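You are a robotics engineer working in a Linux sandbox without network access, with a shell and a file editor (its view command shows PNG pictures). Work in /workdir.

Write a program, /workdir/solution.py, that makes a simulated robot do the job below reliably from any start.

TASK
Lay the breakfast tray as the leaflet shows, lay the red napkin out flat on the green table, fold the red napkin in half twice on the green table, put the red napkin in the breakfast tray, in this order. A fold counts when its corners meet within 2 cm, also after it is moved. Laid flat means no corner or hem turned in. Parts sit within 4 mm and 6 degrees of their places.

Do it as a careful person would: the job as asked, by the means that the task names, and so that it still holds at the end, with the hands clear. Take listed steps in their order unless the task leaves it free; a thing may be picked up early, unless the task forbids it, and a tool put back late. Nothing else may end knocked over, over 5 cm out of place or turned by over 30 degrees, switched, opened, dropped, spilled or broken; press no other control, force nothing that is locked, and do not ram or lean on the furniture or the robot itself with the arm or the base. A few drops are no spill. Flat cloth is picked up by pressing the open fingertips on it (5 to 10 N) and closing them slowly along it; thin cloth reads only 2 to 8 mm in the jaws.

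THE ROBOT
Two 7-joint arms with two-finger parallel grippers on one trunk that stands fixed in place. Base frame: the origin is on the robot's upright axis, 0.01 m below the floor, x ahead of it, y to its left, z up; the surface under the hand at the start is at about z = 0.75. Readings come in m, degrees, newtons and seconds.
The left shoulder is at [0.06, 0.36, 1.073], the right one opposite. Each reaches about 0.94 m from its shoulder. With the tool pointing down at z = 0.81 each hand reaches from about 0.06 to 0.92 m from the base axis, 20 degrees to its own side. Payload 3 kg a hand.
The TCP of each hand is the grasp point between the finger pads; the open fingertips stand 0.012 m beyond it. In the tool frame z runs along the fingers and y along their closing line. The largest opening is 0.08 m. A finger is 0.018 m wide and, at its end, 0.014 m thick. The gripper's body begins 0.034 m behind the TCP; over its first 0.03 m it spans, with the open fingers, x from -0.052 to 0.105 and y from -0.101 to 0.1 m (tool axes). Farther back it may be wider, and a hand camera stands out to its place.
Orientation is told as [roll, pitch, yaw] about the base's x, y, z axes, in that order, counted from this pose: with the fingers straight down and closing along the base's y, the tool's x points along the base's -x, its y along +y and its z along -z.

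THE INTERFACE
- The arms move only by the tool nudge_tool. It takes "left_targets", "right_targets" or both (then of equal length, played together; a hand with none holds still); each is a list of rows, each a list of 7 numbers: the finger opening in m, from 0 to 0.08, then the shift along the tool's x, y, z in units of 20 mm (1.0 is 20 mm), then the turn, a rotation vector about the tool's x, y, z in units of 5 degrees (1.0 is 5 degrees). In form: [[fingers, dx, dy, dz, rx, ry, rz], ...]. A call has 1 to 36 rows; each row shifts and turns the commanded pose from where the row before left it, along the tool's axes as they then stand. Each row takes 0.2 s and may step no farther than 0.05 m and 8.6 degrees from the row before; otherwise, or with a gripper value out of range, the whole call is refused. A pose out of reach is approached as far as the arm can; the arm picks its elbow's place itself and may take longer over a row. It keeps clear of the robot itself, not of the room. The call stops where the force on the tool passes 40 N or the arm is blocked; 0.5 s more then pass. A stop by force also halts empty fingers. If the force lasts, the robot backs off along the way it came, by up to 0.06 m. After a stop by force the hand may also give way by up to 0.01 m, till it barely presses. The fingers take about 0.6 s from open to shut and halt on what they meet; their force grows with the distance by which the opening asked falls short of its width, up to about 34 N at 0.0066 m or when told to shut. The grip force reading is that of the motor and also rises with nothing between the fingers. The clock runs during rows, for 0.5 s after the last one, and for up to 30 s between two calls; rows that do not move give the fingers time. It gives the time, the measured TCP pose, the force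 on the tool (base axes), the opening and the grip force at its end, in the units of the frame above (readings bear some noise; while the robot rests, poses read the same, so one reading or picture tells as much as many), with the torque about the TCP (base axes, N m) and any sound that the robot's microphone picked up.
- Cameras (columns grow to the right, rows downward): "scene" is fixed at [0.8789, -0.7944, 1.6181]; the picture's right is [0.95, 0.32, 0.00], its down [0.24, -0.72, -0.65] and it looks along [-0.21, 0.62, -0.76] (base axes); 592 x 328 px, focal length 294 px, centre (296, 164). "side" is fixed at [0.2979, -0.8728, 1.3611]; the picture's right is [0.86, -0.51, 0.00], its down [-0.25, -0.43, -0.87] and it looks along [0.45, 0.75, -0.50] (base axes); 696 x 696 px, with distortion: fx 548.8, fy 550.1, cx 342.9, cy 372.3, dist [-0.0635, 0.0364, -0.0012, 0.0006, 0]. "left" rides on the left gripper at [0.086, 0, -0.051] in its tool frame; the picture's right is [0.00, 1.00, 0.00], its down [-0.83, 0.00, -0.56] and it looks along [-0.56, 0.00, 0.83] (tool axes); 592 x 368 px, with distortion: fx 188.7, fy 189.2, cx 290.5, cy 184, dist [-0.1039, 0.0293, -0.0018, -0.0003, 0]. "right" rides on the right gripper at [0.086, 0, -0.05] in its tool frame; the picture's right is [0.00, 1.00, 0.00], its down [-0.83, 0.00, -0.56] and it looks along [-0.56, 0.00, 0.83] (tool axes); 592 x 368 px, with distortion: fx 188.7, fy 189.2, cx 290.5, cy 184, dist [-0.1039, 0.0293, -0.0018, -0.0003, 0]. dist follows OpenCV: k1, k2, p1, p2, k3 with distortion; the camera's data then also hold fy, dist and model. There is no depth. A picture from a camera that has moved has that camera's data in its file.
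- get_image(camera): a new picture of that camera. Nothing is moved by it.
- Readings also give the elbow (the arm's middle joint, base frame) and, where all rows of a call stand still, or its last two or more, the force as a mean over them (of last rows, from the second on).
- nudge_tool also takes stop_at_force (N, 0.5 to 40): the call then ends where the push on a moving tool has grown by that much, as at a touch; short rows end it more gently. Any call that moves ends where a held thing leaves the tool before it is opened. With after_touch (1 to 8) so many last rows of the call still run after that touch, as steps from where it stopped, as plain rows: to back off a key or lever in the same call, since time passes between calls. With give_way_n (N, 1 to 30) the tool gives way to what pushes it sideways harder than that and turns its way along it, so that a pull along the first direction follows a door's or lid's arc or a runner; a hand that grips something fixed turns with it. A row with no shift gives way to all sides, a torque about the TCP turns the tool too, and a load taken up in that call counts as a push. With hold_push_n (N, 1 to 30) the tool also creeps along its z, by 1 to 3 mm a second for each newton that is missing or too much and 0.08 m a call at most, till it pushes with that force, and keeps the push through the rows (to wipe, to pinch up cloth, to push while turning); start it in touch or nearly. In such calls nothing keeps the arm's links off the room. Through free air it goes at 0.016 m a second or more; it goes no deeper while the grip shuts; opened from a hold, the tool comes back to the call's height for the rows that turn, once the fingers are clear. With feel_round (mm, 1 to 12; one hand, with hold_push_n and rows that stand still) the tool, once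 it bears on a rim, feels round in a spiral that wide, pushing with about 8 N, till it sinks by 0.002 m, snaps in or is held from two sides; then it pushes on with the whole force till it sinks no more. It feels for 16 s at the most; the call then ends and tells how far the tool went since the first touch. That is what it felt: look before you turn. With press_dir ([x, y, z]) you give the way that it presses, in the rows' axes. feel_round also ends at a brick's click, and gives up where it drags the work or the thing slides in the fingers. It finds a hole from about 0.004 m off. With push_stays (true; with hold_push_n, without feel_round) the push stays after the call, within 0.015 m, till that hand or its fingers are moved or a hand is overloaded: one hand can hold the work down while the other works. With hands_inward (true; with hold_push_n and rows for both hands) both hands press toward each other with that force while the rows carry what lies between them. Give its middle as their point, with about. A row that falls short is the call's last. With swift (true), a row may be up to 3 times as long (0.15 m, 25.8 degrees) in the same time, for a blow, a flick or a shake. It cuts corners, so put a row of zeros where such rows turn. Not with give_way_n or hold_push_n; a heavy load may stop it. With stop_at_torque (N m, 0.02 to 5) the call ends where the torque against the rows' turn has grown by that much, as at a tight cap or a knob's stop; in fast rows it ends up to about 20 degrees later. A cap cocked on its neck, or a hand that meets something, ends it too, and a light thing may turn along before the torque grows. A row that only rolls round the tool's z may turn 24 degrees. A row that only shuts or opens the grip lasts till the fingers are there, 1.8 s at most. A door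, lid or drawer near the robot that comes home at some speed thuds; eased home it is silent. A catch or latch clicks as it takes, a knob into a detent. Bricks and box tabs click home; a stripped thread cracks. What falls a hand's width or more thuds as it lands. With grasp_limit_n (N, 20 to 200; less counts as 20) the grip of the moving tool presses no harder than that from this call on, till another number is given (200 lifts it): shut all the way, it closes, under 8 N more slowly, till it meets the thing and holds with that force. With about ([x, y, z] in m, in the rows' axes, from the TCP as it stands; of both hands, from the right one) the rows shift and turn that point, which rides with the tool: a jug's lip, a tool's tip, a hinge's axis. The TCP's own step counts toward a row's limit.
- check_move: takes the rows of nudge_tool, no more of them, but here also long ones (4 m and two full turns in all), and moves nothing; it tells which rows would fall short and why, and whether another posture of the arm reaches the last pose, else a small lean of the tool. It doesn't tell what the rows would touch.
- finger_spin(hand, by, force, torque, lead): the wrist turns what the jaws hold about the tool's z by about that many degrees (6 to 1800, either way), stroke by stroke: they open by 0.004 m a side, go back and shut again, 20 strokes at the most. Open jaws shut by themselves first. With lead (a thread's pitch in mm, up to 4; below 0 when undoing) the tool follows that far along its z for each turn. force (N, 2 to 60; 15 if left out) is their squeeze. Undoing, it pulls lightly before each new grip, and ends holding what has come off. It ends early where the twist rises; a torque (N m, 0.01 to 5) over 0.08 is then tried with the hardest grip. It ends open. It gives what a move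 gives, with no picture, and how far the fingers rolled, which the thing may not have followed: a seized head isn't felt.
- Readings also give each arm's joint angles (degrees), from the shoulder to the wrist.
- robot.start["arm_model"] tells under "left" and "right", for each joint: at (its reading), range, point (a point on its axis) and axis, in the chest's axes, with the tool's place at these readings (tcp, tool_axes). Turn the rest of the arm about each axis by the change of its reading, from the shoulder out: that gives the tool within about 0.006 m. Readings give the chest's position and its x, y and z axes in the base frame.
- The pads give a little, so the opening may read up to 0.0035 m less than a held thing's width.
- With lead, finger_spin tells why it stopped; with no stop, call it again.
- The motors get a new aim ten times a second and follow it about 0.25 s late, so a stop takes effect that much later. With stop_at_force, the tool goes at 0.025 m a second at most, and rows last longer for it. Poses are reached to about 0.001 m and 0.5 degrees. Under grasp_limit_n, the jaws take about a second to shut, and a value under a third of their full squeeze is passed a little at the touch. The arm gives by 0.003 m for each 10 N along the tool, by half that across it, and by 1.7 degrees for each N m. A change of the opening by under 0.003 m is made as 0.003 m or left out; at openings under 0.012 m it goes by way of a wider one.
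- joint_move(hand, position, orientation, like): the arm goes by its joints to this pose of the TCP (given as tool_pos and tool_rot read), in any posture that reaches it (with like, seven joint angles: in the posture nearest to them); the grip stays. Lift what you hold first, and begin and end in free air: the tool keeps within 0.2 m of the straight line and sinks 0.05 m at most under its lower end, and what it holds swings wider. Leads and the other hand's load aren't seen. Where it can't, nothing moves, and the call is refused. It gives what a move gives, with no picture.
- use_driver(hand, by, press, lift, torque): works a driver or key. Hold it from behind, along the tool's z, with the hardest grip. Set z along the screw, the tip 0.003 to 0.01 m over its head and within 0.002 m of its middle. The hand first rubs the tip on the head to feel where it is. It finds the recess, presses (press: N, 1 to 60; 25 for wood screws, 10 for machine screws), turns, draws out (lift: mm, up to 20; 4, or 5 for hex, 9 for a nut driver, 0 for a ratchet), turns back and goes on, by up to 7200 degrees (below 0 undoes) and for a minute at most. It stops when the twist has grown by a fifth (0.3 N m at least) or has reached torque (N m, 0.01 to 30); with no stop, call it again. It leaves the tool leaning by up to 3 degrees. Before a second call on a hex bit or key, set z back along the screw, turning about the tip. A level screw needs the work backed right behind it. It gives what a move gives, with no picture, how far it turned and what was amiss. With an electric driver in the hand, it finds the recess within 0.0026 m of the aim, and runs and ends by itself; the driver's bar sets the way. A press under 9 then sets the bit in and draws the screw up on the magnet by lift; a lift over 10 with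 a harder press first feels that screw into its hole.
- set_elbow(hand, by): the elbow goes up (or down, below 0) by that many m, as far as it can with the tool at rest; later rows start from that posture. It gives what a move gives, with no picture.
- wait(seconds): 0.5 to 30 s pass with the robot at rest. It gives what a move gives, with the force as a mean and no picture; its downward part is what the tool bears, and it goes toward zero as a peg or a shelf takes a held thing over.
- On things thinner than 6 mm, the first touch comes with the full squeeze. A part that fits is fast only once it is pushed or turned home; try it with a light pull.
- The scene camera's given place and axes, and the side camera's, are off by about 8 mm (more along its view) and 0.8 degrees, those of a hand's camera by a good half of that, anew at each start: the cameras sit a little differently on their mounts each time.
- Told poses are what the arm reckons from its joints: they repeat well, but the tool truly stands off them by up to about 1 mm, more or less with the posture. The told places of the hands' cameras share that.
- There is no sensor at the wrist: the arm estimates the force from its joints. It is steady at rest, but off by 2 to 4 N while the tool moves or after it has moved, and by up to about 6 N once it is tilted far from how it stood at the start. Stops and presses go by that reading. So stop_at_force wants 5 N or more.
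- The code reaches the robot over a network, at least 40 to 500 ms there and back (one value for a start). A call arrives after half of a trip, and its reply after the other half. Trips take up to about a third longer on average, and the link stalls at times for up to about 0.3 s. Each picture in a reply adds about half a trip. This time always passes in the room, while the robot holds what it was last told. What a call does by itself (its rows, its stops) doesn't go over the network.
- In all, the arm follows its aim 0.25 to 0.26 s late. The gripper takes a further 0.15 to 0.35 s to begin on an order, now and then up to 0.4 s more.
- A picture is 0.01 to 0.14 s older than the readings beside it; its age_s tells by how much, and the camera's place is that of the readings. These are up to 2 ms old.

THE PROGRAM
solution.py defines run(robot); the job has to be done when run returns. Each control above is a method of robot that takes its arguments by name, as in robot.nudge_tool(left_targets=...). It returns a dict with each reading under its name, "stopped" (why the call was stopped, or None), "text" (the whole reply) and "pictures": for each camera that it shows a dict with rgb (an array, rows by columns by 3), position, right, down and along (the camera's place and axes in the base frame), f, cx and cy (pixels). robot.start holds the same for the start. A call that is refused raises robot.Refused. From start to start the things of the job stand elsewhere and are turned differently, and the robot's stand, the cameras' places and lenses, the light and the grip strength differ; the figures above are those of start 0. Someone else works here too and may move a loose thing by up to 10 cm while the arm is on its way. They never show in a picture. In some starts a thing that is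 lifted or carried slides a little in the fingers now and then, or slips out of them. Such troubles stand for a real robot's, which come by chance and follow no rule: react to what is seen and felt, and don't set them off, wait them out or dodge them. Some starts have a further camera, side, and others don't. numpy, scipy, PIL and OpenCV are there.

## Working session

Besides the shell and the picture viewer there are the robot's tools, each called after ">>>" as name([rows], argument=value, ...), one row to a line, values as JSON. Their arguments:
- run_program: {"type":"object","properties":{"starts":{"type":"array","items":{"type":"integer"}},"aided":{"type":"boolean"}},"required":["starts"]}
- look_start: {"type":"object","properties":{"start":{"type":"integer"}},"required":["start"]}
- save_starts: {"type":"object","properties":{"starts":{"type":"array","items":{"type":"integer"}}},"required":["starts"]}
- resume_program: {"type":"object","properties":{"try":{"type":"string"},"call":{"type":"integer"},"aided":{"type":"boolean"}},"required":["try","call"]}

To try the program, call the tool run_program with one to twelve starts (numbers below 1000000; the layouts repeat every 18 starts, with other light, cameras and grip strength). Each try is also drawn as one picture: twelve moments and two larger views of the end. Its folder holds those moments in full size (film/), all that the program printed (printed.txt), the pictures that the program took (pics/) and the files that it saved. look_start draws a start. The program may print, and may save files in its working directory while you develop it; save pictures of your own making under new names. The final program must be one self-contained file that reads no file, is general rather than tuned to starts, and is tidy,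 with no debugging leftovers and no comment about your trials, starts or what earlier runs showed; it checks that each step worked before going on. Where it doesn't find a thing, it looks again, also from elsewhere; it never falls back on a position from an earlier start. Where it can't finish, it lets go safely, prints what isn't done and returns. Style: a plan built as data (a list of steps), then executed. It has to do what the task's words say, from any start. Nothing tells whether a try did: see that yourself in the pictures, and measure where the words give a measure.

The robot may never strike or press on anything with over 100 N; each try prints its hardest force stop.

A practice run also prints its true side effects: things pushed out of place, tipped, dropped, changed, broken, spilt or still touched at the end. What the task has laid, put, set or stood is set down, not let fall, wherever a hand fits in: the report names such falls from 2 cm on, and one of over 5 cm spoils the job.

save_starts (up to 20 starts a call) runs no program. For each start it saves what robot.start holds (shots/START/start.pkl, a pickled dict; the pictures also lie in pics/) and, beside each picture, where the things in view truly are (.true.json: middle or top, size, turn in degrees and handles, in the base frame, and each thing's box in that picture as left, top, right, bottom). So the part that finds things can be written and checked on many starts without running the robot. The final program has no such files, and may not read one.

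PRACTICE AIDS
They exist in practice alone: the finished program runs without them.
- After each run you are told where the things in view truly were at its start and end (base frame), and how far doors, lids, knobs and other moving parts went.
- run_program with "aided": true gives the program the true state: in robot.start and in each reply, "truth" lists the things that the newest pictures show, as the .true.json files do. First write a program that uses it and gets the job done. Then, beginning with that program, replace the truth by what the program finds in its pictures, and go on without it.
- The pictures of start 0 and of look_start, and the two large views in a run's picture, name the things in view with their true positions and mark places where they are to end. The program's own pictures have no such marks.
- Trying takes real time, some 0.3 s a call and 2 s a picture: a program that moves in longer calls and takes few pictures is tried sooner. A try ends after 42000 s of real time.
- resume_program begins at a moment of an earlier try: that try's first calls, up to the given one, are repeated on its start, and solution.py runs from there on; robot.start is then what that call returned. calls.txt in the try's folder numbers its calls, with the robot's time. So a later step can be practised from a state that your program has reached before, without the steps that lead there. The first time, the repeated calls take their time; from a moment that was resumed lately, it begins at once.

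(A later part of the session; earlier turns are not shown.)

```bash
cd /workdir && cat build.sh && wc -l src/* dev/* && cat src/10_base.py src/20_shapes.py src/30_view.py
```

```text
#!/bin/sh
# build.sh [extra dev files]: concatenates src/*.py (+ dev files) into solution.py
cd /workdir && cat src/*.py "$@" > solution.py && cp solution.py lib.py && python3 -m py_compile solution.py
  113 src/10_base.py
  121 src/20_shapes.py
  172 src/30_view.py
  177 src/40_world.py
  122 src/50_arms.py
  108 src/60_bench.py
  274 src/70_parts.py
   60 dev/base0.py
   61 dev/debug.py
   24 dev/e1.py
   19 dev/e2.py
   20 dev/e3.py
   19 dev/e4.py
    4 dev/e5.py
    9 dev/r1.py
 1303 total
"""Lay the breakfast tray, then spread the napkin, fold it twice and put it in the tray.

The job is the list PLAN at the end of this file. Lengths are in metres and angles in degrees.
A tool pose is [x, y, z, roll, pitch, yaw] as the robot reads it; a frame is a 4 x 4 matrix.
"""
from collections import namedtuple
from itertools import combinations, product

import cv2
import numpy as np
from scipy import ndimage
from scipy.optimize import least_squares
from scipy.spatial.transform import Rotation

HANDS = ("left", "right")
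UP = np.array([0.0, 0.0, 1.0])


class Setback(Exception):
    """An attempt did not work out; the step may be tried again."""


# ---------------------------------------------------------------- geometry

def norm(v):
    return np.linalg.norm(v, axis=-1)


def unit(v):
    return v / np.maximum(norm(v), 1e-12)[..., None]


def heading(angle):
    """The level unit vector that points that many degrees left of the base's x."""
    return np.array([np.cos(np.radians(angle)), np.sin(np.radians(angle)), 0.0])


def bearing(v):
    return np.degrees(np.arctan2(v[1], v[0]))


def wrapped(angle, middle=0.0, period=360.0):
    return (angle - middle + period / 2) % period - period / 2 + middle


def angle_between(a, b):
    return np.degrees(np.arccos(np.clip(np.sum(unit(a) * unit(b), -1), -1, 1)))


def frame(rotation, origin):
    result = np.eye(4)
    result[:3, :3], result[:3, 3] = rotation, origin
    return result


def level_frame(origin, yaw=0.0, tilt=0.0):
    """A frame whose z leans by tilt toward the heading yaw."""
    return frame(Rotation.from_euler("yz", [tilt, yaw], degrees=True).as_matrix(), origin)


def shifted(start, by):
    """The frame moved by by[:3] and turned about its own origin by the rotation vector by[3:]."""
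    turn = cv2.Rodrigues(np.radians(np.asarray(by[3:6], float)))[0]
    return frame(turn @ start[:3, :3], start[:3, 3] + by[:3])


def inverse(f):
    return frame(f[:3, :3].T, -f[:3, :3].T @ f[:3, 3])


def placed(f, points):
    return np.asarray(points, float) @ f[:3, :3].T + f[:3, 3]


def pose(position, yaw=0.0, lean=0.0, roll=0.0):
    """A tool pose. A positive lean tips the hand about its closing line, camera side up."""
    return np.array([*position, roll, lean, yaw], float)


def raised(p, by):
    result = np.array(p, float)
    result[2] += by
    return result


def at_height(p, z):
    return raised(p, z - p[2])


POINTING_DOWN = np.diag([-1.0, 1.0, -1.0])


def tool_frame(p):
    return frame(Rotation.from_euler("xyz", p[3:], degrees=True).as_matrix() @ POINTING_DOWN, p[:3])


def tool_pose(f):
    return np.r_[f[:3, 3], Rotation.from_matrix(f[:3, :3] @ POINTING_DOWN).as_euler("xyz", degrees=True)]


def box(xs, ys, zs, spacing=1.0):
    """A lattice of points that fills the box with these ranges."""
    axes = [np.linspace(a, b, int(abs(b - a) / spacing) + 2) for a, b in (xs, ys, zs)]
    return np.array(list(product(*axes)))


def circle(radius, z, count):
    """Points and counter-clockwise tangents of a level circle round the z axis."""
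    a = np.linspace(0, 2 * np.pi, count, endpoint=False)
    return (np.c_[radius * np.cos(a), radius * np.sin(a), np.full(count, z)],
            np.c_[-np.sin(a), np.cos(a), np.zeros(count)])


# ---------------------------------------------------------------- shapes of the things

# An outline is what edges a shape shows to an eye: points, tangents (the inside lies to their
# left) and for each the change of colour on the way out; a cue of zeros stands for any change.
Outline = namedtuple("Outline", "points tangents cues")
ANY_CHANGE, BRIGHTER, GREENER = (0.0, 0.0, 0.0), (0.33, 0.33, 0.33), (-0.62, 1.0, 0.0)

FINGERTIP = 0.012
OPEN = 0.08
PAD_EDGES = 0.001 * np.array([
    [[9.3, 49.1, 9.2], [9.3, 38.8, 9.0]], [[9.2, 49.2, -6.0], [9.2, 49.4, 8.9]],
    [[-8.9, 40.0, -5.5], [-8.9, 49.3, -5.5]], [[-8.0, 40.1, 0.7], [-9.0, 40.0, -5.7]],
    [[-5.9, 39.8, 11.3], [-7.8, 39.8, 7.6]]])
HAND_BODY = np.vstack([box((-0.019, 0.019), (-0.104, 0.104), (-0.06, -0.034), 0.016),
                       box((-0.032, 0.032), (-0.104, 0.104), (-0.11, -0.07), 0.03),
                       box((-0.052, -0.03), (-0.02, 0.02), (-0.083, -0.043), 0.016),
                       box((0.06, 0.108), (-0.02, 0.02), (-0.085, -0.046), 0.016),
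                       box((-0.05, 0.05), (-0.06, 0.06), (-0.26, -0.14), 0.045)])

TRAY_HALF = np.array([0.158, 0.124])
TRAY_TOP, TRAY_FLOOR = 0.018, 0.006
TRAY_BED, TRAY_BED_HALF = np.array([-0.034, 0.0, TRAY_FLOOR]), 0.118
WELLS = [(0.121, 0.080, 0.0265), (0.121, 0.020, 0.0215), (0.121, -0.036, 0.0225), (0.121, -0.088, 0.0175)]


def joined(pieces):
    """One outline from (points, tangents, cue) pieces."""
    return Outline(*(np.concatenate([np.broadcast_to(piece[k], piece[0].shape) for piece in pieces])
                     for k in range(3)))


def finger_points(gap):
    """Points that fill the two fingers, in the tool's frame."""
    one = np.vstack([box((-0.009, 0.009), (0, 0.014), (-0.006, FINGERTIP)),
                     box((-0.01, 0.01), (0.01, 0.027), (-0.034, -0.022))]) + [0, gap / 2, 0]
    return np.vstack([one, one * [1, -1, 1]])


def pad_outline(eye):
    """The black pads of the fully open fingers, in the tool's frame."""
    pieces = []
    for (a, b), side in product(PAD_EDGES, (1, -1)):
        mirror = np.array([1, side, 1])
        pieces.append((np.linspace(a, b, 9)[2:-2] * mirror, unit(b - a) * mirror * side, BRIGHTER))
    return joined(pieces)


def tray_border(eye):
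    pieces = []
    for out in map(heading, (0, 90, 180, 270)):
        along = np.cross(UP, out)
        depth, half = abs(out[:2]) @ TRAY_HALF, abs(along[:2]) @ TRAY_HALF - 0.01
        middle = out * depth + UP * (0.0 if eye @ out > depth else TRAY_TOP)
        pieces.append((np.linspace(middle - along * half, middle + along * half, 32), along, GREENER))
    return joined(pieces)


def well_rims(eye):
    rims = [(circle(radius, TRAY_TOP, 28), [x, y, 0]) for x, y, radius in WELLS]
    return joined([(points + middle, tangents, BRIGHTER) for (points, tangents), middle in rims])


def tray_outline(eye):
    return joined([tray_border(eye), well_rims(eye)])


class Part:
    """A round part. Its frame has the origin at half height and z along the axis."""

    def __init__(self, name, colour, pieces, grip_height, lying, rim=True):
        """pieces: convex stretches of the profile as (radius, height) in mm; lying: (tilt, height)."""
        pieces = [0.001 * np.array(piece, float) for piece in pieces]
        self.name, self.colour, self.lying, self.rim = name, colour, lying, rim
        self.profile = np.concatenate(pieces)
        self.radius, self.height = self.profile.max(axis=0)
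        self.grip = grip_height - self.height / 2
        self.skins = [np.concatenate([circle(r, z - self.height / 2, 60)[0] for r, z in piece])
                      for piece in pieces]
        self.skin = np.concatenate(self.skins)[::5]

    def width_at(self, z):
        return 2 * np.interp(z + self.height / 2, self.profile[:, 1], self.profile[:, 0])

    def outline(self, eye):
        sight = unit(-eye)
        across = unit(np.cross(sight, [0.36, 0.48, 0.8]))
        plane = np.array([across, np.cross(across, sight)]).T

        def flat(points):
            return (1000 * (points - eye) @ plane / ((points - eye) @ sight)[:, None]).astype(np.float32)

        hulls = [skin[cv2.convexHull(flat(skin), returnPoints=False)[:, 0]] for skin in self.skins]
        pieces = []
        for hull in hulls:
            loop = np.vstack([hull, hull[:1]])
            run = np.r_[0, np.cumsum(norm(np.diff(flat(loop), axis=0)))]
            at = np.interp(np.linspace(0, run[-1], 56 // len(hulls), endpoint=False), run, range(len(loop)))
            k = at.astype(int)
            points = loop[k] + (loop[k + 1] - loop[k]) * (at - k)[:, None]
            steps = np.roll(points, -1, axis=0) - np.roll(points, 1, axis=0)
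            shown = np.ones(len(points), bool)
            for other in (flat(h) for h in hulls if h is not hull):
                shown &= [cv2.pointPolygonTest(other, p.tolist(), False) < 0 for p in flat(points)]
            pieces.append((points[shown], unit(steps[shown]), ANY_CHANGE))
        if self.rim and eye[2] > self.height / 2:
            pieces.append((*circle(self.profile[-1, 0], self.height / 2, 32), ANY_CHANGE))
        return joined(pieces)


EGG_PROFILE = [(21.5 * np.sin(a) * (1 + 0.125 * np.cos(a)), 28.5 * (1 - np.cos(a)))
               for a in np.linspace(0, np.pi, 31)]
GLASS = Part("juice glass", "blue", [[(25, 0), (28, 82)]], 0.066, (88, 0.0265))
CUP = Part("egg cup", "white", [[(20, 0), (20, 13), (12, 18)], [(12, 18), (20, 30), (23.5, 52)]],
           0.043, (86, 0.0217))
JAR = Part("honey jar", "gold", [[(21, 0), (21, 46)]], 0.036, (90, 0.021))
SHAKER = Part("salt shaker", "white", [[(16, 0), (16, 58), (10, 63), (4, 64)]], 0.046, (90, 0.016), rim=False)
EGG = Part("egg", "white", [EGG_PROFILE], 0.027, (92, 0.0205), rim=False)
PARTS = (GLASS, CUP, JAR, SHAKER, EGG)
EGG_IN_REST = 0.036


# ---------------------------------------------------------------- pictures

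class Mount:
    """Where a hand's camera is said to sit in the tool's frame, and how far off that it is."""

    def __init__(self, told):
        self.told, self.error = told, np.zeros(6)


def camera_frame(picture):
    axes = np.array([picture["right"], picture["down"], picture["along"]], float).T
    return frame(Rotation.from_matrix(axes).as_matrix(), picture["position"])


def sample(image, pixels):
    """The image's values at these (column, row) places, interpolated."""
    flat = np.clip(pixels, -9, 9999).astype(np.float32).reshape(-1, 2)
    grid = np.resize(flat, (len(flat) // 512 + 1, 512, 2))
    values = cv2.remap(image, grid, None, cv2.INTER_LINEAR, borderMode=cv2.BORDER_REPLICATE)
    return values.reshape(-1, *image.shape[2:])[:len(flat)].reshape(pixels.shape[:-1] + image.shape[2:])


class View:
    """One picture with its camera, its edges and its colours."""

    def __init__(self, picture, mount=None, gap=OPEN):
        self.rgb = np.asarray(picture["rgb"], np.float32)
        self.told, self.mount, self.gap = camera_frame(picture), mount, gap
        self.focal = np.array([picture["f"], picture.get("fy", picture["f"])], float)
        self.centre = np.array([picture["cx"], picture["cy"]], float) - 0.5
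        self.dist = np.array(picture.get("dist", np.zeros(5)), float)
        self.find_edges()
        self.find_colours()
        self.settle()

    def find_edges(self):
        r, g, b = cv2.split(np.log(cv2.GaussianBlur(self.rgb, (0, 0), 0.8) + 15))
        tones = cv2.merge([(r + g + b) / 3, 2 * (r - g), 2 * (b - g)])
        self.slopes = [cv2.Sobel(tones, cv2.CV_32F, dx, 1 - dx, scale=0.125) for dx in (1, 0)]

    def find_colours(self):
        """Redness and blueness are counted from the table's green, which takes out the cast."""
        r, g, b = cv2.split(np.log(cv2.GaussianBlur(self.rgb, (0, 0), 0.7) + 4))
        table = (g - r > 0.1) & (g - b > 0.15)
        usual = [np.median(c[table]) for c in (r - g, b - g)] if table.sum() > 500 else [-0.24, -0.3]
        self.tint = cv2.merge([r - g - np.float32(usual[0]), b - g - np.float32(usual[1])])

    def settle(self):
        """Take up the mount's present error: place the camera and mask the hand in its picture."""
        self.frame = self.told
        hidden = np.ones(self.rgb.shape[:2], np.uint8)
        hidden[1:-1, 1:-1] = 0
        if self.mount:
            self.frame = self.told @ shifted(np.eye(4), self.mount.error)
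            self.tool = self.told @ inverse(self.mount.told)
            half = self.gap / 2
            pad = box((-0.0095, 0.0095), (half, half + 0.014), (-0.007, FINGERTIP))
            shank = np.vstack([box((-0.01, 0.01), (half + 0.008, half + 0.016), (-0.007, -0.005)),
                               box((-0.011, 0.011), (half + 0.004, half + 0.028), (-0.04, -0.028))])
            shapes = [points * [1, side, 1] for points in (pad, shank) for side in (1, -1)]
            shapes += [box((-0.014, 0.014), (y, y + 0.02), (-0.06, -0.034)) for y in np.arange(-0.11, 0.1, 0.02)]
            for points in shapes:
                pixels = np.round(self.project(placed(self.tool, points))).astype(np.int32)
                cv2.fillConvexPoly(hidden, cv2.convexHull(pixels), 1)
        self.clear = 1 - cv2.dilate(hidden, np.ones((5, 5), np.uint8)).astype(np.float32)
        self.eye = self.frame[:3, 3]

    def pixels(self, points):
        """Where points given in the camera's own frame show."""
        depth = np.maximum(points[..., 2], 1e-3)
        x, y = points[..., 0] / depth, points[..., 1] / depth
        k1, k2, p1, p2, k3 = self.dist
        r = np.minimum(x * x + y * y, 9.0)
        scale = 1 + r * (k1 + r * (k2 + r * k3))
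        return np.stack([x * scale + 2 * p1 * x * y + p2 * (r + 2 * x * x),
                         y * scale + 2 * p2 * x * y + p1 * (r + 2 * y * y)], -1) * self.focal + self.centre

    def project(self, points):
        return self.pixels(placed(inverse(self.frame), points))

    def shows(self, pixels):
        return sample(self.clear, pixels) > 0.99

    def colours(self, points):
        """For each colour, which of the points show in it; under "seen", which show at all."""
        pixels = self.project(points)
        seen = self.shows(pixels)
        red, blue = np.moveaxis(sample(self.tint, pixels), -1, 0)
        cloth = (red > 0.5) & (blue > 0.14 - 0.6 * np.maximum(red - 0.8, 0))
        tests = {"seen": seen, "red": cloth,
                 "green": (red < 0.2) & (abs(blue) < 0.19),
                 "blue": (blue > 0.15) & (red < blue - 0.05),
                 "gold": (red > 0.2) & (blue < -0.4),
                 "wood": (red > 0.45) & (blue < 0.14) & ~cloth,
                 "white": (red > 0.12) & (red < 0.6) & (blue > -0.15) & (blue < red + 0.05)}
        return {name: test & seen for name, test in tests.items()}

    def trace(self, points, tangents):
        """Pixels and outward normals of an outline given in the camera's frame."""
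        pixels = self.pixels(points)
        along = unit(self.pixels(points + 0.0005 * tangents) - pixels)
        return pixels, np.stack([-along[..., 1], along[..., 0]], -1)

    def support(self, shape, where, shifts=np.zeros((1, 3))):
        """How much of the shape's outline lies on edges, and how much of it shows, for each shift."""
        outline = shape(placed(inverse(where), self.eye))
        to_camera = inverse(self.frame)
        points = placed(to_camera, placed(where, outline.points) + shifts[:, None])
        pixels, out = self.trace(points, outline.tangents @ (to_camera @ where)[:3, :3].T)
        gx, gy = (sample(slope, pixels) for slope in self.slopes)
        across = norm(gx * out[..., :1] + gy * out[..., 1:])
        along = norm(gx * out[..., 1:] - gy * out[..., :1])
        shown = self.shows(pixels)
        strength = np.maximum(across - 2 * along, 0) / (across + 0.04)
        return (strength * shown).mean(axis=1), shown.mean(axis=1)

    def match(self, outline, to_camera, reach):
        """The strongest edge within reach pixels of each outline point: place, normal and weight."""
        pixels, out = self.trace(placed(to_camera, outline.points), outline.tangents @ to_camera[:3, :3].T)
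        steps = np.arange(-reach - 3, reach + 3.01, 0.5)
        line = pixels[:, None] + out[:, None] * steps[:, None]
        sideways = out[:, None, ::-1] * [1, -1]
        profile = np.mean([sample(self.rgb, line + k * sideways) for k in (-1.5, -0.5, 0.5, 1.5)], axis=0)
        slope, relative = (2 * ndimage.gaussian_filter1d(p, 1.5, axis=1, order=1)[:, 5:-5]
                           for p in (profile, 80 * np.log(profile + 25)))
        strength = np.where(outline.cues.any(axis=1)[:, None], np.sum(slope * outline.cues[:, None], -1),
                            norm(relative))
        rows, k = np.arange(len(pixels)), strength[:, 1:-1].argmax(axis=1) + 1
        before, peak, after = (strength[rows, k + i] for i in (-1, 0, 1))
        found = (peak > np.maximum(before, after)) & (peak > 1.5)
        offset = steps[5:-5][k] + found * 0.25 * (before - after) / np.minimum(before - 2 * peak + after, -1e-6)
        return pixels + out * offset[:, None], out, found * np.minimum(peak / 6, 1)


def support(views, shape, where, shifts=np.zeros((1, 3))):
    """The share of the shape's outline that lies on edges in these views, for each shift."""
    on_edges, shown = np.sum([view.support(shape, where, shifts) for view in views], axis=0)
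    return on_edges / np.maximum(shown, 0.6)


def fit(terms, spread, reaches):
    """The numbers, each about its spread from zero, that bring outlines onto the pictures' edges.

    A term is (view, shape, to_camera), where to_camera(numbers) is the shape's frame in the camera's.
    """
    spread = np.asarray(spread, float)
    numbers = np.zeros(len(spread))
    for reach in reaches:
        matches = []
        for view, shape, to_camera in terms:
            where = to_camera(numbers * spread)
            outline = shape(inverse(where)[:3, 3])
            edges, out, weight = view.match(outline, where, reach)
            use = (weight > 0) & (view.shows(edges) | (shape is pad_outline))
            matches.append((view, to_camera, outline.points[use], edges[use], out[use] * weight[use, None]))
        soft = max(reach / 6, 0.5)

        def misses(x):
            miss = np.concatenate([np.sum((view.pixels(placed(to_camera(x * spread), points)) - edges) * out, 1)
                                   for view, to_camera, points, edges, out in matches])
            return np.r_[np.sign(miss) * soft * np.sqrt(np.log1p((miss / soft) ** 2)), x]

        numbers = least_squares(misses, numbers, ftol=1e-4, xtol=1e-4, max_nfev=15).x
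    return numbers * spread


def refined(views, shape, where, spread, reaches=(3, 2)):
    """The frame near where in which the shape fits the views best."""
    terms = [(view, shape, lambda x, back=inverse(view.frame): back @ shifted(where, x)) for view in views]
    return shifted(where, fit(terms, spread, reaches))
```

```bash
cd /workdir && cat src/40_world.py src/50_arms.py
```

```text
# ---------------------------------------------------------------- finding things

class Chart:
    """A level grid of cells with, for each colour, the number of views that show it there."""

    def __init__(self, views, where, half, cell):
        self.frame, self.half, self.cell = where, np.asarray(half, float), cell
        cells = np.indices(np.round(2 * self.half / cell).astype(int) + 1)
        self.points = self.point(np.moveaxis(cells, 0, -1))
        colours = [view.colours(self.points) for view in views]
        self.count = {name: np.sum([c[name] for c in colours], axis=0) for name in colours[0]}
        self.bare = self.count["green"] > 0
        self.covered = ~self.bare & (self.count["seen"] > 0)
        range_if_seen = [np.where(c["seen"], norm(self.points - view.eye), np.inf)
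                         for c, view in zip(colours, views)]
        self.screened = np.choose(np.argmin(range_if_seen, axis=0),
                                  [c["seen"] & ~c["green"] & ~c["red"] for c in colours])
        self.cloth = self.covered & (2 * self.count["red"] > self.count["seen"])

    def point(self, cells):
        flat = np.asarray(cells, float) * self.cell - self.half
        return placed(self.frame, np.concatenate([flat, np.zeros_like(flat[..., :1])], -1))

    def read(self, layer, points, outside=0):
        cells = np.round((placed(inverse(self.frame), points)[..., :2] + self.half) / self.cell).astype(int)
        inside = np.clip(cells, 0, np.array(layer.shape) - 1)
        return np.where((inside == cells).all(-1), layer[inside[..., 0], inside[..., 1]], outside)

    def distance_to(self, mask):
        return ndimage.distance_transform_edt(~mask) * self.cell if mask.any() else np.ones(mask.shape)

    def opened(self, mask, radius):
        """The mask without whatever is narrower than twice the radius."""
        return mask & (self.distance_to(self.distance_to(~mask) > radius) <= radius + self.cell)

    def rectangle(self, mask):
        """The smallest rectangle round the mask: its frame, x along the short side, and half sizes."""
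        corners = self.point(cv2.boxPoints(cv2.minAreaRect(np.argwhere(mask).astype(np.float32))))
        short, long = sorted(np.diff(corners[:3], axis=0), key=norm)
        return level_frame(corners.mean(axis=0), wrapped(bearing(short), 0, 180)), norm([short, long]) / 2


def patches(mask):
    """The connected patches of a mask, the largest first."""
    labels, _ = ndimage.label(mask)
    sizes = np.bincount(labels.ravel())[1:]
    return [labels == k + 1 for k in np.argsort(-sizes)[:24]]


def square_of_shifts(reach, step):
    ticks = np.arange(-reach, reach + step / 2, step)
    return np.array(list(product(ticks, ticks, [0.0])))


def best_shift(views, shape, where, shifts):
    scores = support(views, shape, where, shifts)
    return scores.max(), shifted(where, np.r_[shifts[scores.argmax()], 0, 0, 0])


MOUNT_SPREAD = [0.006] * 3 + [0.5] * 3


def pad_term(view, error):
    return view, pad_outline, lambda x: inverse(view.mount.told @ shifted(np.eye(4), error(x)))


def calibrate_on_pads(views):
    """Find how far a hand's camera sits off its told place from where it shows the open fingers."""
    mount, outline = views[0].mount, pad_outline(None)
    errors = box(*[(-0.016, 0.016)] * 3, 0.0013)
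    back = inverse(mount.told)
    pixels, out = views[0].trace(placed(back, outline.points) - errors[:, None], outline.tangents @ back[:3, :3].T)
    light = np.log(np.max([view.rgb.mean(axis=2) for view in views], axis=0) + 10)
    contrast = np.minimum(sample(light, pixels + 2.5 * out) - sample(light, pixels - 2.5 * out), 0.5)
    rough = np.r_[errors[contrast.mean(axis=1).argmax()], 0, 0, 0]
    mount.error = rough + fit([pad_term(view, lambda x: rough + x) for view in views], MOUNT_SPREAD, (4, 2))
    for view in views:
        view.settle()


def calibrate_on_tray(views, tray):
    """Refine both cameras' mounts and the tray's frame together; gives the latter."""
    mounts = list({id(view.mount): view.mount for view in views}.values())
    terms = []
    for view in views:
        def error(x, mount=view.mount):
            return mount.error + x[6:].reshape(-1, 6)[mounts.index(mount)]

        def to_camera(x, view=view, error=error):
            return inverse(view.told @ shifted(np.eye(4), error(x))) @ shifted(tray, x)

        terms += [pad_term(view, error), (view, tray_outline, to_camera)]
    found = fit(terms, [0.01, 0.01, 0.01, 0, 0, 2] + MOUNT_SPREAD * len(mounts), (5, 2.5))
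    for mount, change in zip(mounts, found[6:].reshape(-1, 6)):
        mount.error = mount.error + change
    for view in views:
        view.settle()
    return shifted(tray, found)


def find_table(views, height):
    """The green table's frame and half sizes."""
    chart = Chart(views, level_frame([0.7, 0, height]), (0.7, 1.0), 0.005)
    green = patches(chart.opened(chart.bare, 0.008))
    if not green or green[0].sum() * chart.cell ** 2 < 0.1:
        raise Setback("the green table is not in view")
    return chart.rectangle(green[0])


def find_tray(views, chart):
    """The tray's frame: on the table under its middle, x toward the wells."""
    found = patches(chart.opened(chart.covered & ~chart.cloth, 0.03))
    if not found:
        raise Setback("the tray is not in view")
    crosswise, _ = chart.rectangle(max(found, key=lambda patch: (chart.count["wood"][patch] > 0).sum()))
    shifts = np.vstack([square_of_shifts(0.018, 0.003) + UP * z for z in np.arange(-0.03, 0.031, 0.01)])
    _, tray = max((best_shift(views, tray_border, crosswise @ level_frame([0, 0, 0], 90 + turn), shifts)
                   for turn in (-2, 0, 2)), key=lambda result: result[0])
    tray = refined(views, tray_border, tray, [0.02, 0.02, 0.02, 0, 0, 3], (6, 3))
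    tray = max((tray, tray @ level_frame([0, 0, 0], 180)), key=lambda f: support(views, well_rims, f)[0])
    if support(views, tray_border, tray)[0] < 0.3:
        raise Setback("the tray is not in view")
    return tray


LIKELY = 0.33


def on_surface(part, point, direction=None):
    """The frame of a part that stands on this point or, given its top's direction, lies there."""
    if direction is None:
        return level_frame(point + UP * part.height / 2)
    return level_frame(point + UP * part.lying[1], direction, part.lying[0])


def likeness(views, part, where):
    """How well edges and colour agree with the part being in this frame, from 0 to 1."""
    colours = [view.colours(placed(where, 0.7 * part.skin)) for view in views]
    seen = sum((c["seen"] & ~c["red"]).sum() for c in colours)
    share = sum(c[part.colour].sum() for c in colours) / max(seen, 0.3 * len(part.skin))
    return support(views, part.outline, where)[0] * min(1.0, 0.3 + 2 * share)


def is_propped(views, egg):
    """Whether there is a rest, and not the bare table, round the foot of an upright egg."""
    colours = [view.colours(placed(egg, circle(0.025, 0.014 - EGG_IN_REST, 24)[0])) for view in views]
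    return np.mean([c["green"] for c in colours]) < 0.15


def best_lie(views, part, spots, fallen=False):
    """The likeliest frame of the part with its middle over one of the spots, and its likeness."""
    middle = spots.mean(axis=0)
    lies = [level_frame(middle + UP * EGG_IN_REST) if part is EGG else on_surface(part, middle)]
    if part is EGG or fallen:
        lies += [on_surface(part, middle, direction) for direction in range(0, 360, 20)]
    tried = [best_shift(views, part.outline, lie, spots - middle) for lie in lies]
    results = []
    for _, where in tried[:1] + sorted(tried[1:], key=lambda result: -result[0])[:2]:
        where = refined(views, part.outline, where, [0.004, 0.004, 0, 0, 0, 20], (3, 2, 2))
        if part is not EGG or where[2, 2] < 0.5 or is_propped(views, where):
            results.append((likeness(views, part, where), where))
    return max(results, key=lambda result: result[0])


def find_parts(views, chart, area, parts, fallen=False):
    """The frames of those of the parts that show within this area of the chart."""
    things = chart.opened(area & chart.screened, 0.007)
    found = [chart.points[chart.distance_to(patch) < 0.018] for patch in patches(things)[:10]]
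    guesses = [(*best_lie(views, part, spots, fallen), part) for part, spots in product(parts, found)]
    frames = {}
    for score, where, part in sorted(guesses, key=lambda guess: -guess[0]):
        if score > LIKELY and part not in frames and all(norm(f[:2, 3] - where[:2, 3]) > 0.032
                                                         for f in frames.values()):
            frames[part] = where
    return frames


# ---------------------------------------------------------------- moving the arms

ROW_TIME, MAX_ROWS = 0.2, 36
MIDDLE_YAW = {"left": -60.0, "right": 60.0}
WRIST_BEHIND_TCP, WRIST_OFFSET, WRIST_REACH = 0.207, 0.088, (0.27, 0.70)
SQUEEZE, FIRM = 22, 200


def other(hand):
    return HANDS[1 - HANDS.index(hand)]


class Arms:
    """Moves the tools through poses given in the base frame, and takes the hands' pictures."""

    def __init__(self, robot):
        self.robot = robot
        self.state = robot.wait(seconds=0.5)
        self.aim = {hand: self.measured(hand) for hand in HANDS}
        self.gap = {hand: self.opening(hand) for hand in HANDS}
        self.mount = {}
        for hand in HANDS:
            picture = robot.get_image(camera=hand)["pictures"][hand]
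            self.mount[hand] = Mount(inverse(tool_frame(self.aim[hand])) @ camera_frame(picture))
        chest = frame(np.array(self.state["chest axes"]).T, self.state["chest position"])
        self.shoulder = {"left": placed(chest, [0.06, 0.36, 0]), "right": placed(chest, [0.06, -0.36, 0])}

    def measured(self, hand):
        return self.unwound(hand, np.r_[self.state[hand + "_tool_pos"], self.state[hand + "_tool_rot"]])

    def opening(self, hand):
        return float(np.clip(self.state[hand + "_finger_gap"], 0, OPEN))

    def force(self, hand):
        return np.array(self.state[hand + "_force"], float)

    @staticmethod
    def unwound(hand, p):
        """The pose with its yaw counted the way round that this wrist can turn."""
        return np.r_[p[:5], wrapped(p[5], MIDDLE_YAW[hand])]

    def ease(self, hand, p):
        """About how far the pose lies within the arm's range; below zero it is out of reach."""
        tool = tool_frame(p)
        pointing = tool[:3, 2]
        flange = tool[:3, 3] - WRIST_BEHIND_TCP * pointing - self.shoulder[hand]
        outward = unit(flange - (flange @ pointing) * pointing)
        stretch = norm(flange - WRIST_OFFSET * outward)
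        twist = np.degrees(np.arctan2(tool[:3, 1] @ outward, -tool[:3, 0] @ outward))
        twist = abs(wrapped(twist + 45 * np.sign(MIDDLE_YAW[hand])))
        forearm = np.degrees(np.arccos(np.clip((stretch ** 2 + 0.0476) / (0.786 * stretch), -1, 1)))
        bend = angle_between(flange - WRIST_OFFSET * outward, pointing) - forearm - 12
        return min(stretch - WRIST_REACH[0], WRIST_REACH[1] - stretch, (145 - twist) / 500, (bend + 22) / 500)

    def steps(self, paths, speed):
        """For each hand, its aim and then one pose a row along its path; the hands keep time."""
        stops = {hand: [self.aim[hand]] + [self.unwound(hand, p) for p in path] for hand, path in paths.items()}
        legs = np.array([np.diff(way, axis=0) for way in stops.values()])
        rows = np.maximum(norm(legs[..., :3]) / (speed * ROW_TIME), abs(legs[..., 3:]).sum(-1) / 8.4)
        counts = np.maximum(np.ceil(rows.max(axis=0) - 1e-6), 1).astype(int)
        return {hand: np.vstack([way[0]] + [np.linspace(a, b, n + 1)[1:] for a, b, n in zip(way, way[1:], counts)])
                for hand, way in stops.items()}

    def rows(self, hand, poses):
        frames = [tool_frame(p) for p in poses]
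        changes = [inverse(a) @ b for a, b in zip(frames, frames[1:])]
        return [np.r_[self.gap[hand], change[:3, 3] / 0.02,
                      Rotation.from_matrix(change[:3, :3]).as_rotvec(degrees=True) / 5].tolist()
                for change in changes]

    def can_follow(self, hand, path):
        poses = self.steps({hand: path}, 0.24)[hand]
        poses = poses[np.unique(np.linspace(0, len(poses) - 1, MAX_ROWS).round().astype(int))]
        return "would fall short" not in self.robot.check_move(**{hand + "_targets": self.rows(hand, poses)})["text"]

    def follow(self, paths, speed, **options):
        """Play the paths; gives why the robot stopped on the way, or None."""
        steps = self.steps(paths, speed)
        for first in range(0, len(next(iter(steps.values()))) - 1, MAX_ROWS):
            chunk = {hand: poses[first:first + MAX_ROWS + 1] for hand, poses in steps.items()}
            self.state = self.robot.nudge_tool(
                **{hand + "_targets": self.rows(hand, poses) for hand, poses in chunk.items()}, **options)
            arrived = [self.take_aim(hand, poses) for hand, poses in chunk.items()]
            if self.state["stopped"] or not all(arrived):
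                return self.state["stopped"] or "the arm fell short"
        return None

    def take_aim(self, hand, poses):
        """Keep track of the commanded pose after a call; tells whether the tool got to the last pose."""
        now = self.measured(hand)
        miss = now - poses[-1]
        close = norm(miss[:3]) < 0.003 and norm(miss[3:]) < 1.5 and not self.state["stopped"]
        self.aim[hand] = poses[-1] + (0.15 if close else 1.0) * miss
        return norm(miss[:3]) < 0.012 and norm(miss[3:]) < 5

    def move(self, paths, speed=0.24, **options):
        stopped = self.follow(paths, speed, **options)
        if stopped:
            raise Setback(stopped)

    def go(self, hand, *poses, speed=0.24):
        self.move({hand: poses}, speed)

    def touch(self, hand, goal, force=6, speed=0.012):
        """Move toward the goal till the tool meets something; tells whether it did."""
        return self.follow({hand: [goal]}, speed, stop_at_force=force) is not None

    def jaws(self, gaps, rows=1, **options):
        """Bring the fingers of these hands to these openings, over so many rows."""
        targets = {hand + "_targets": [[float(g), 0, 0, 0, 0, 0, 0]
                                       for g in np.linspace(self.opening(hand), gap, rows + 1)[1:]]
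                   for hand, gap in gaps.items()}
        self.state = self.robot.nudge_tool(**targets, **options)
        self.gap.update(gaps)

    def rest(self, seconds):
        self.state = self.robot.wait(seconds=seconds)

    def look(self, hand):
        return View(self.robot.get_image(camera=hand)["pictures"][hand], self.mount[hand], self.opening(hand))
```

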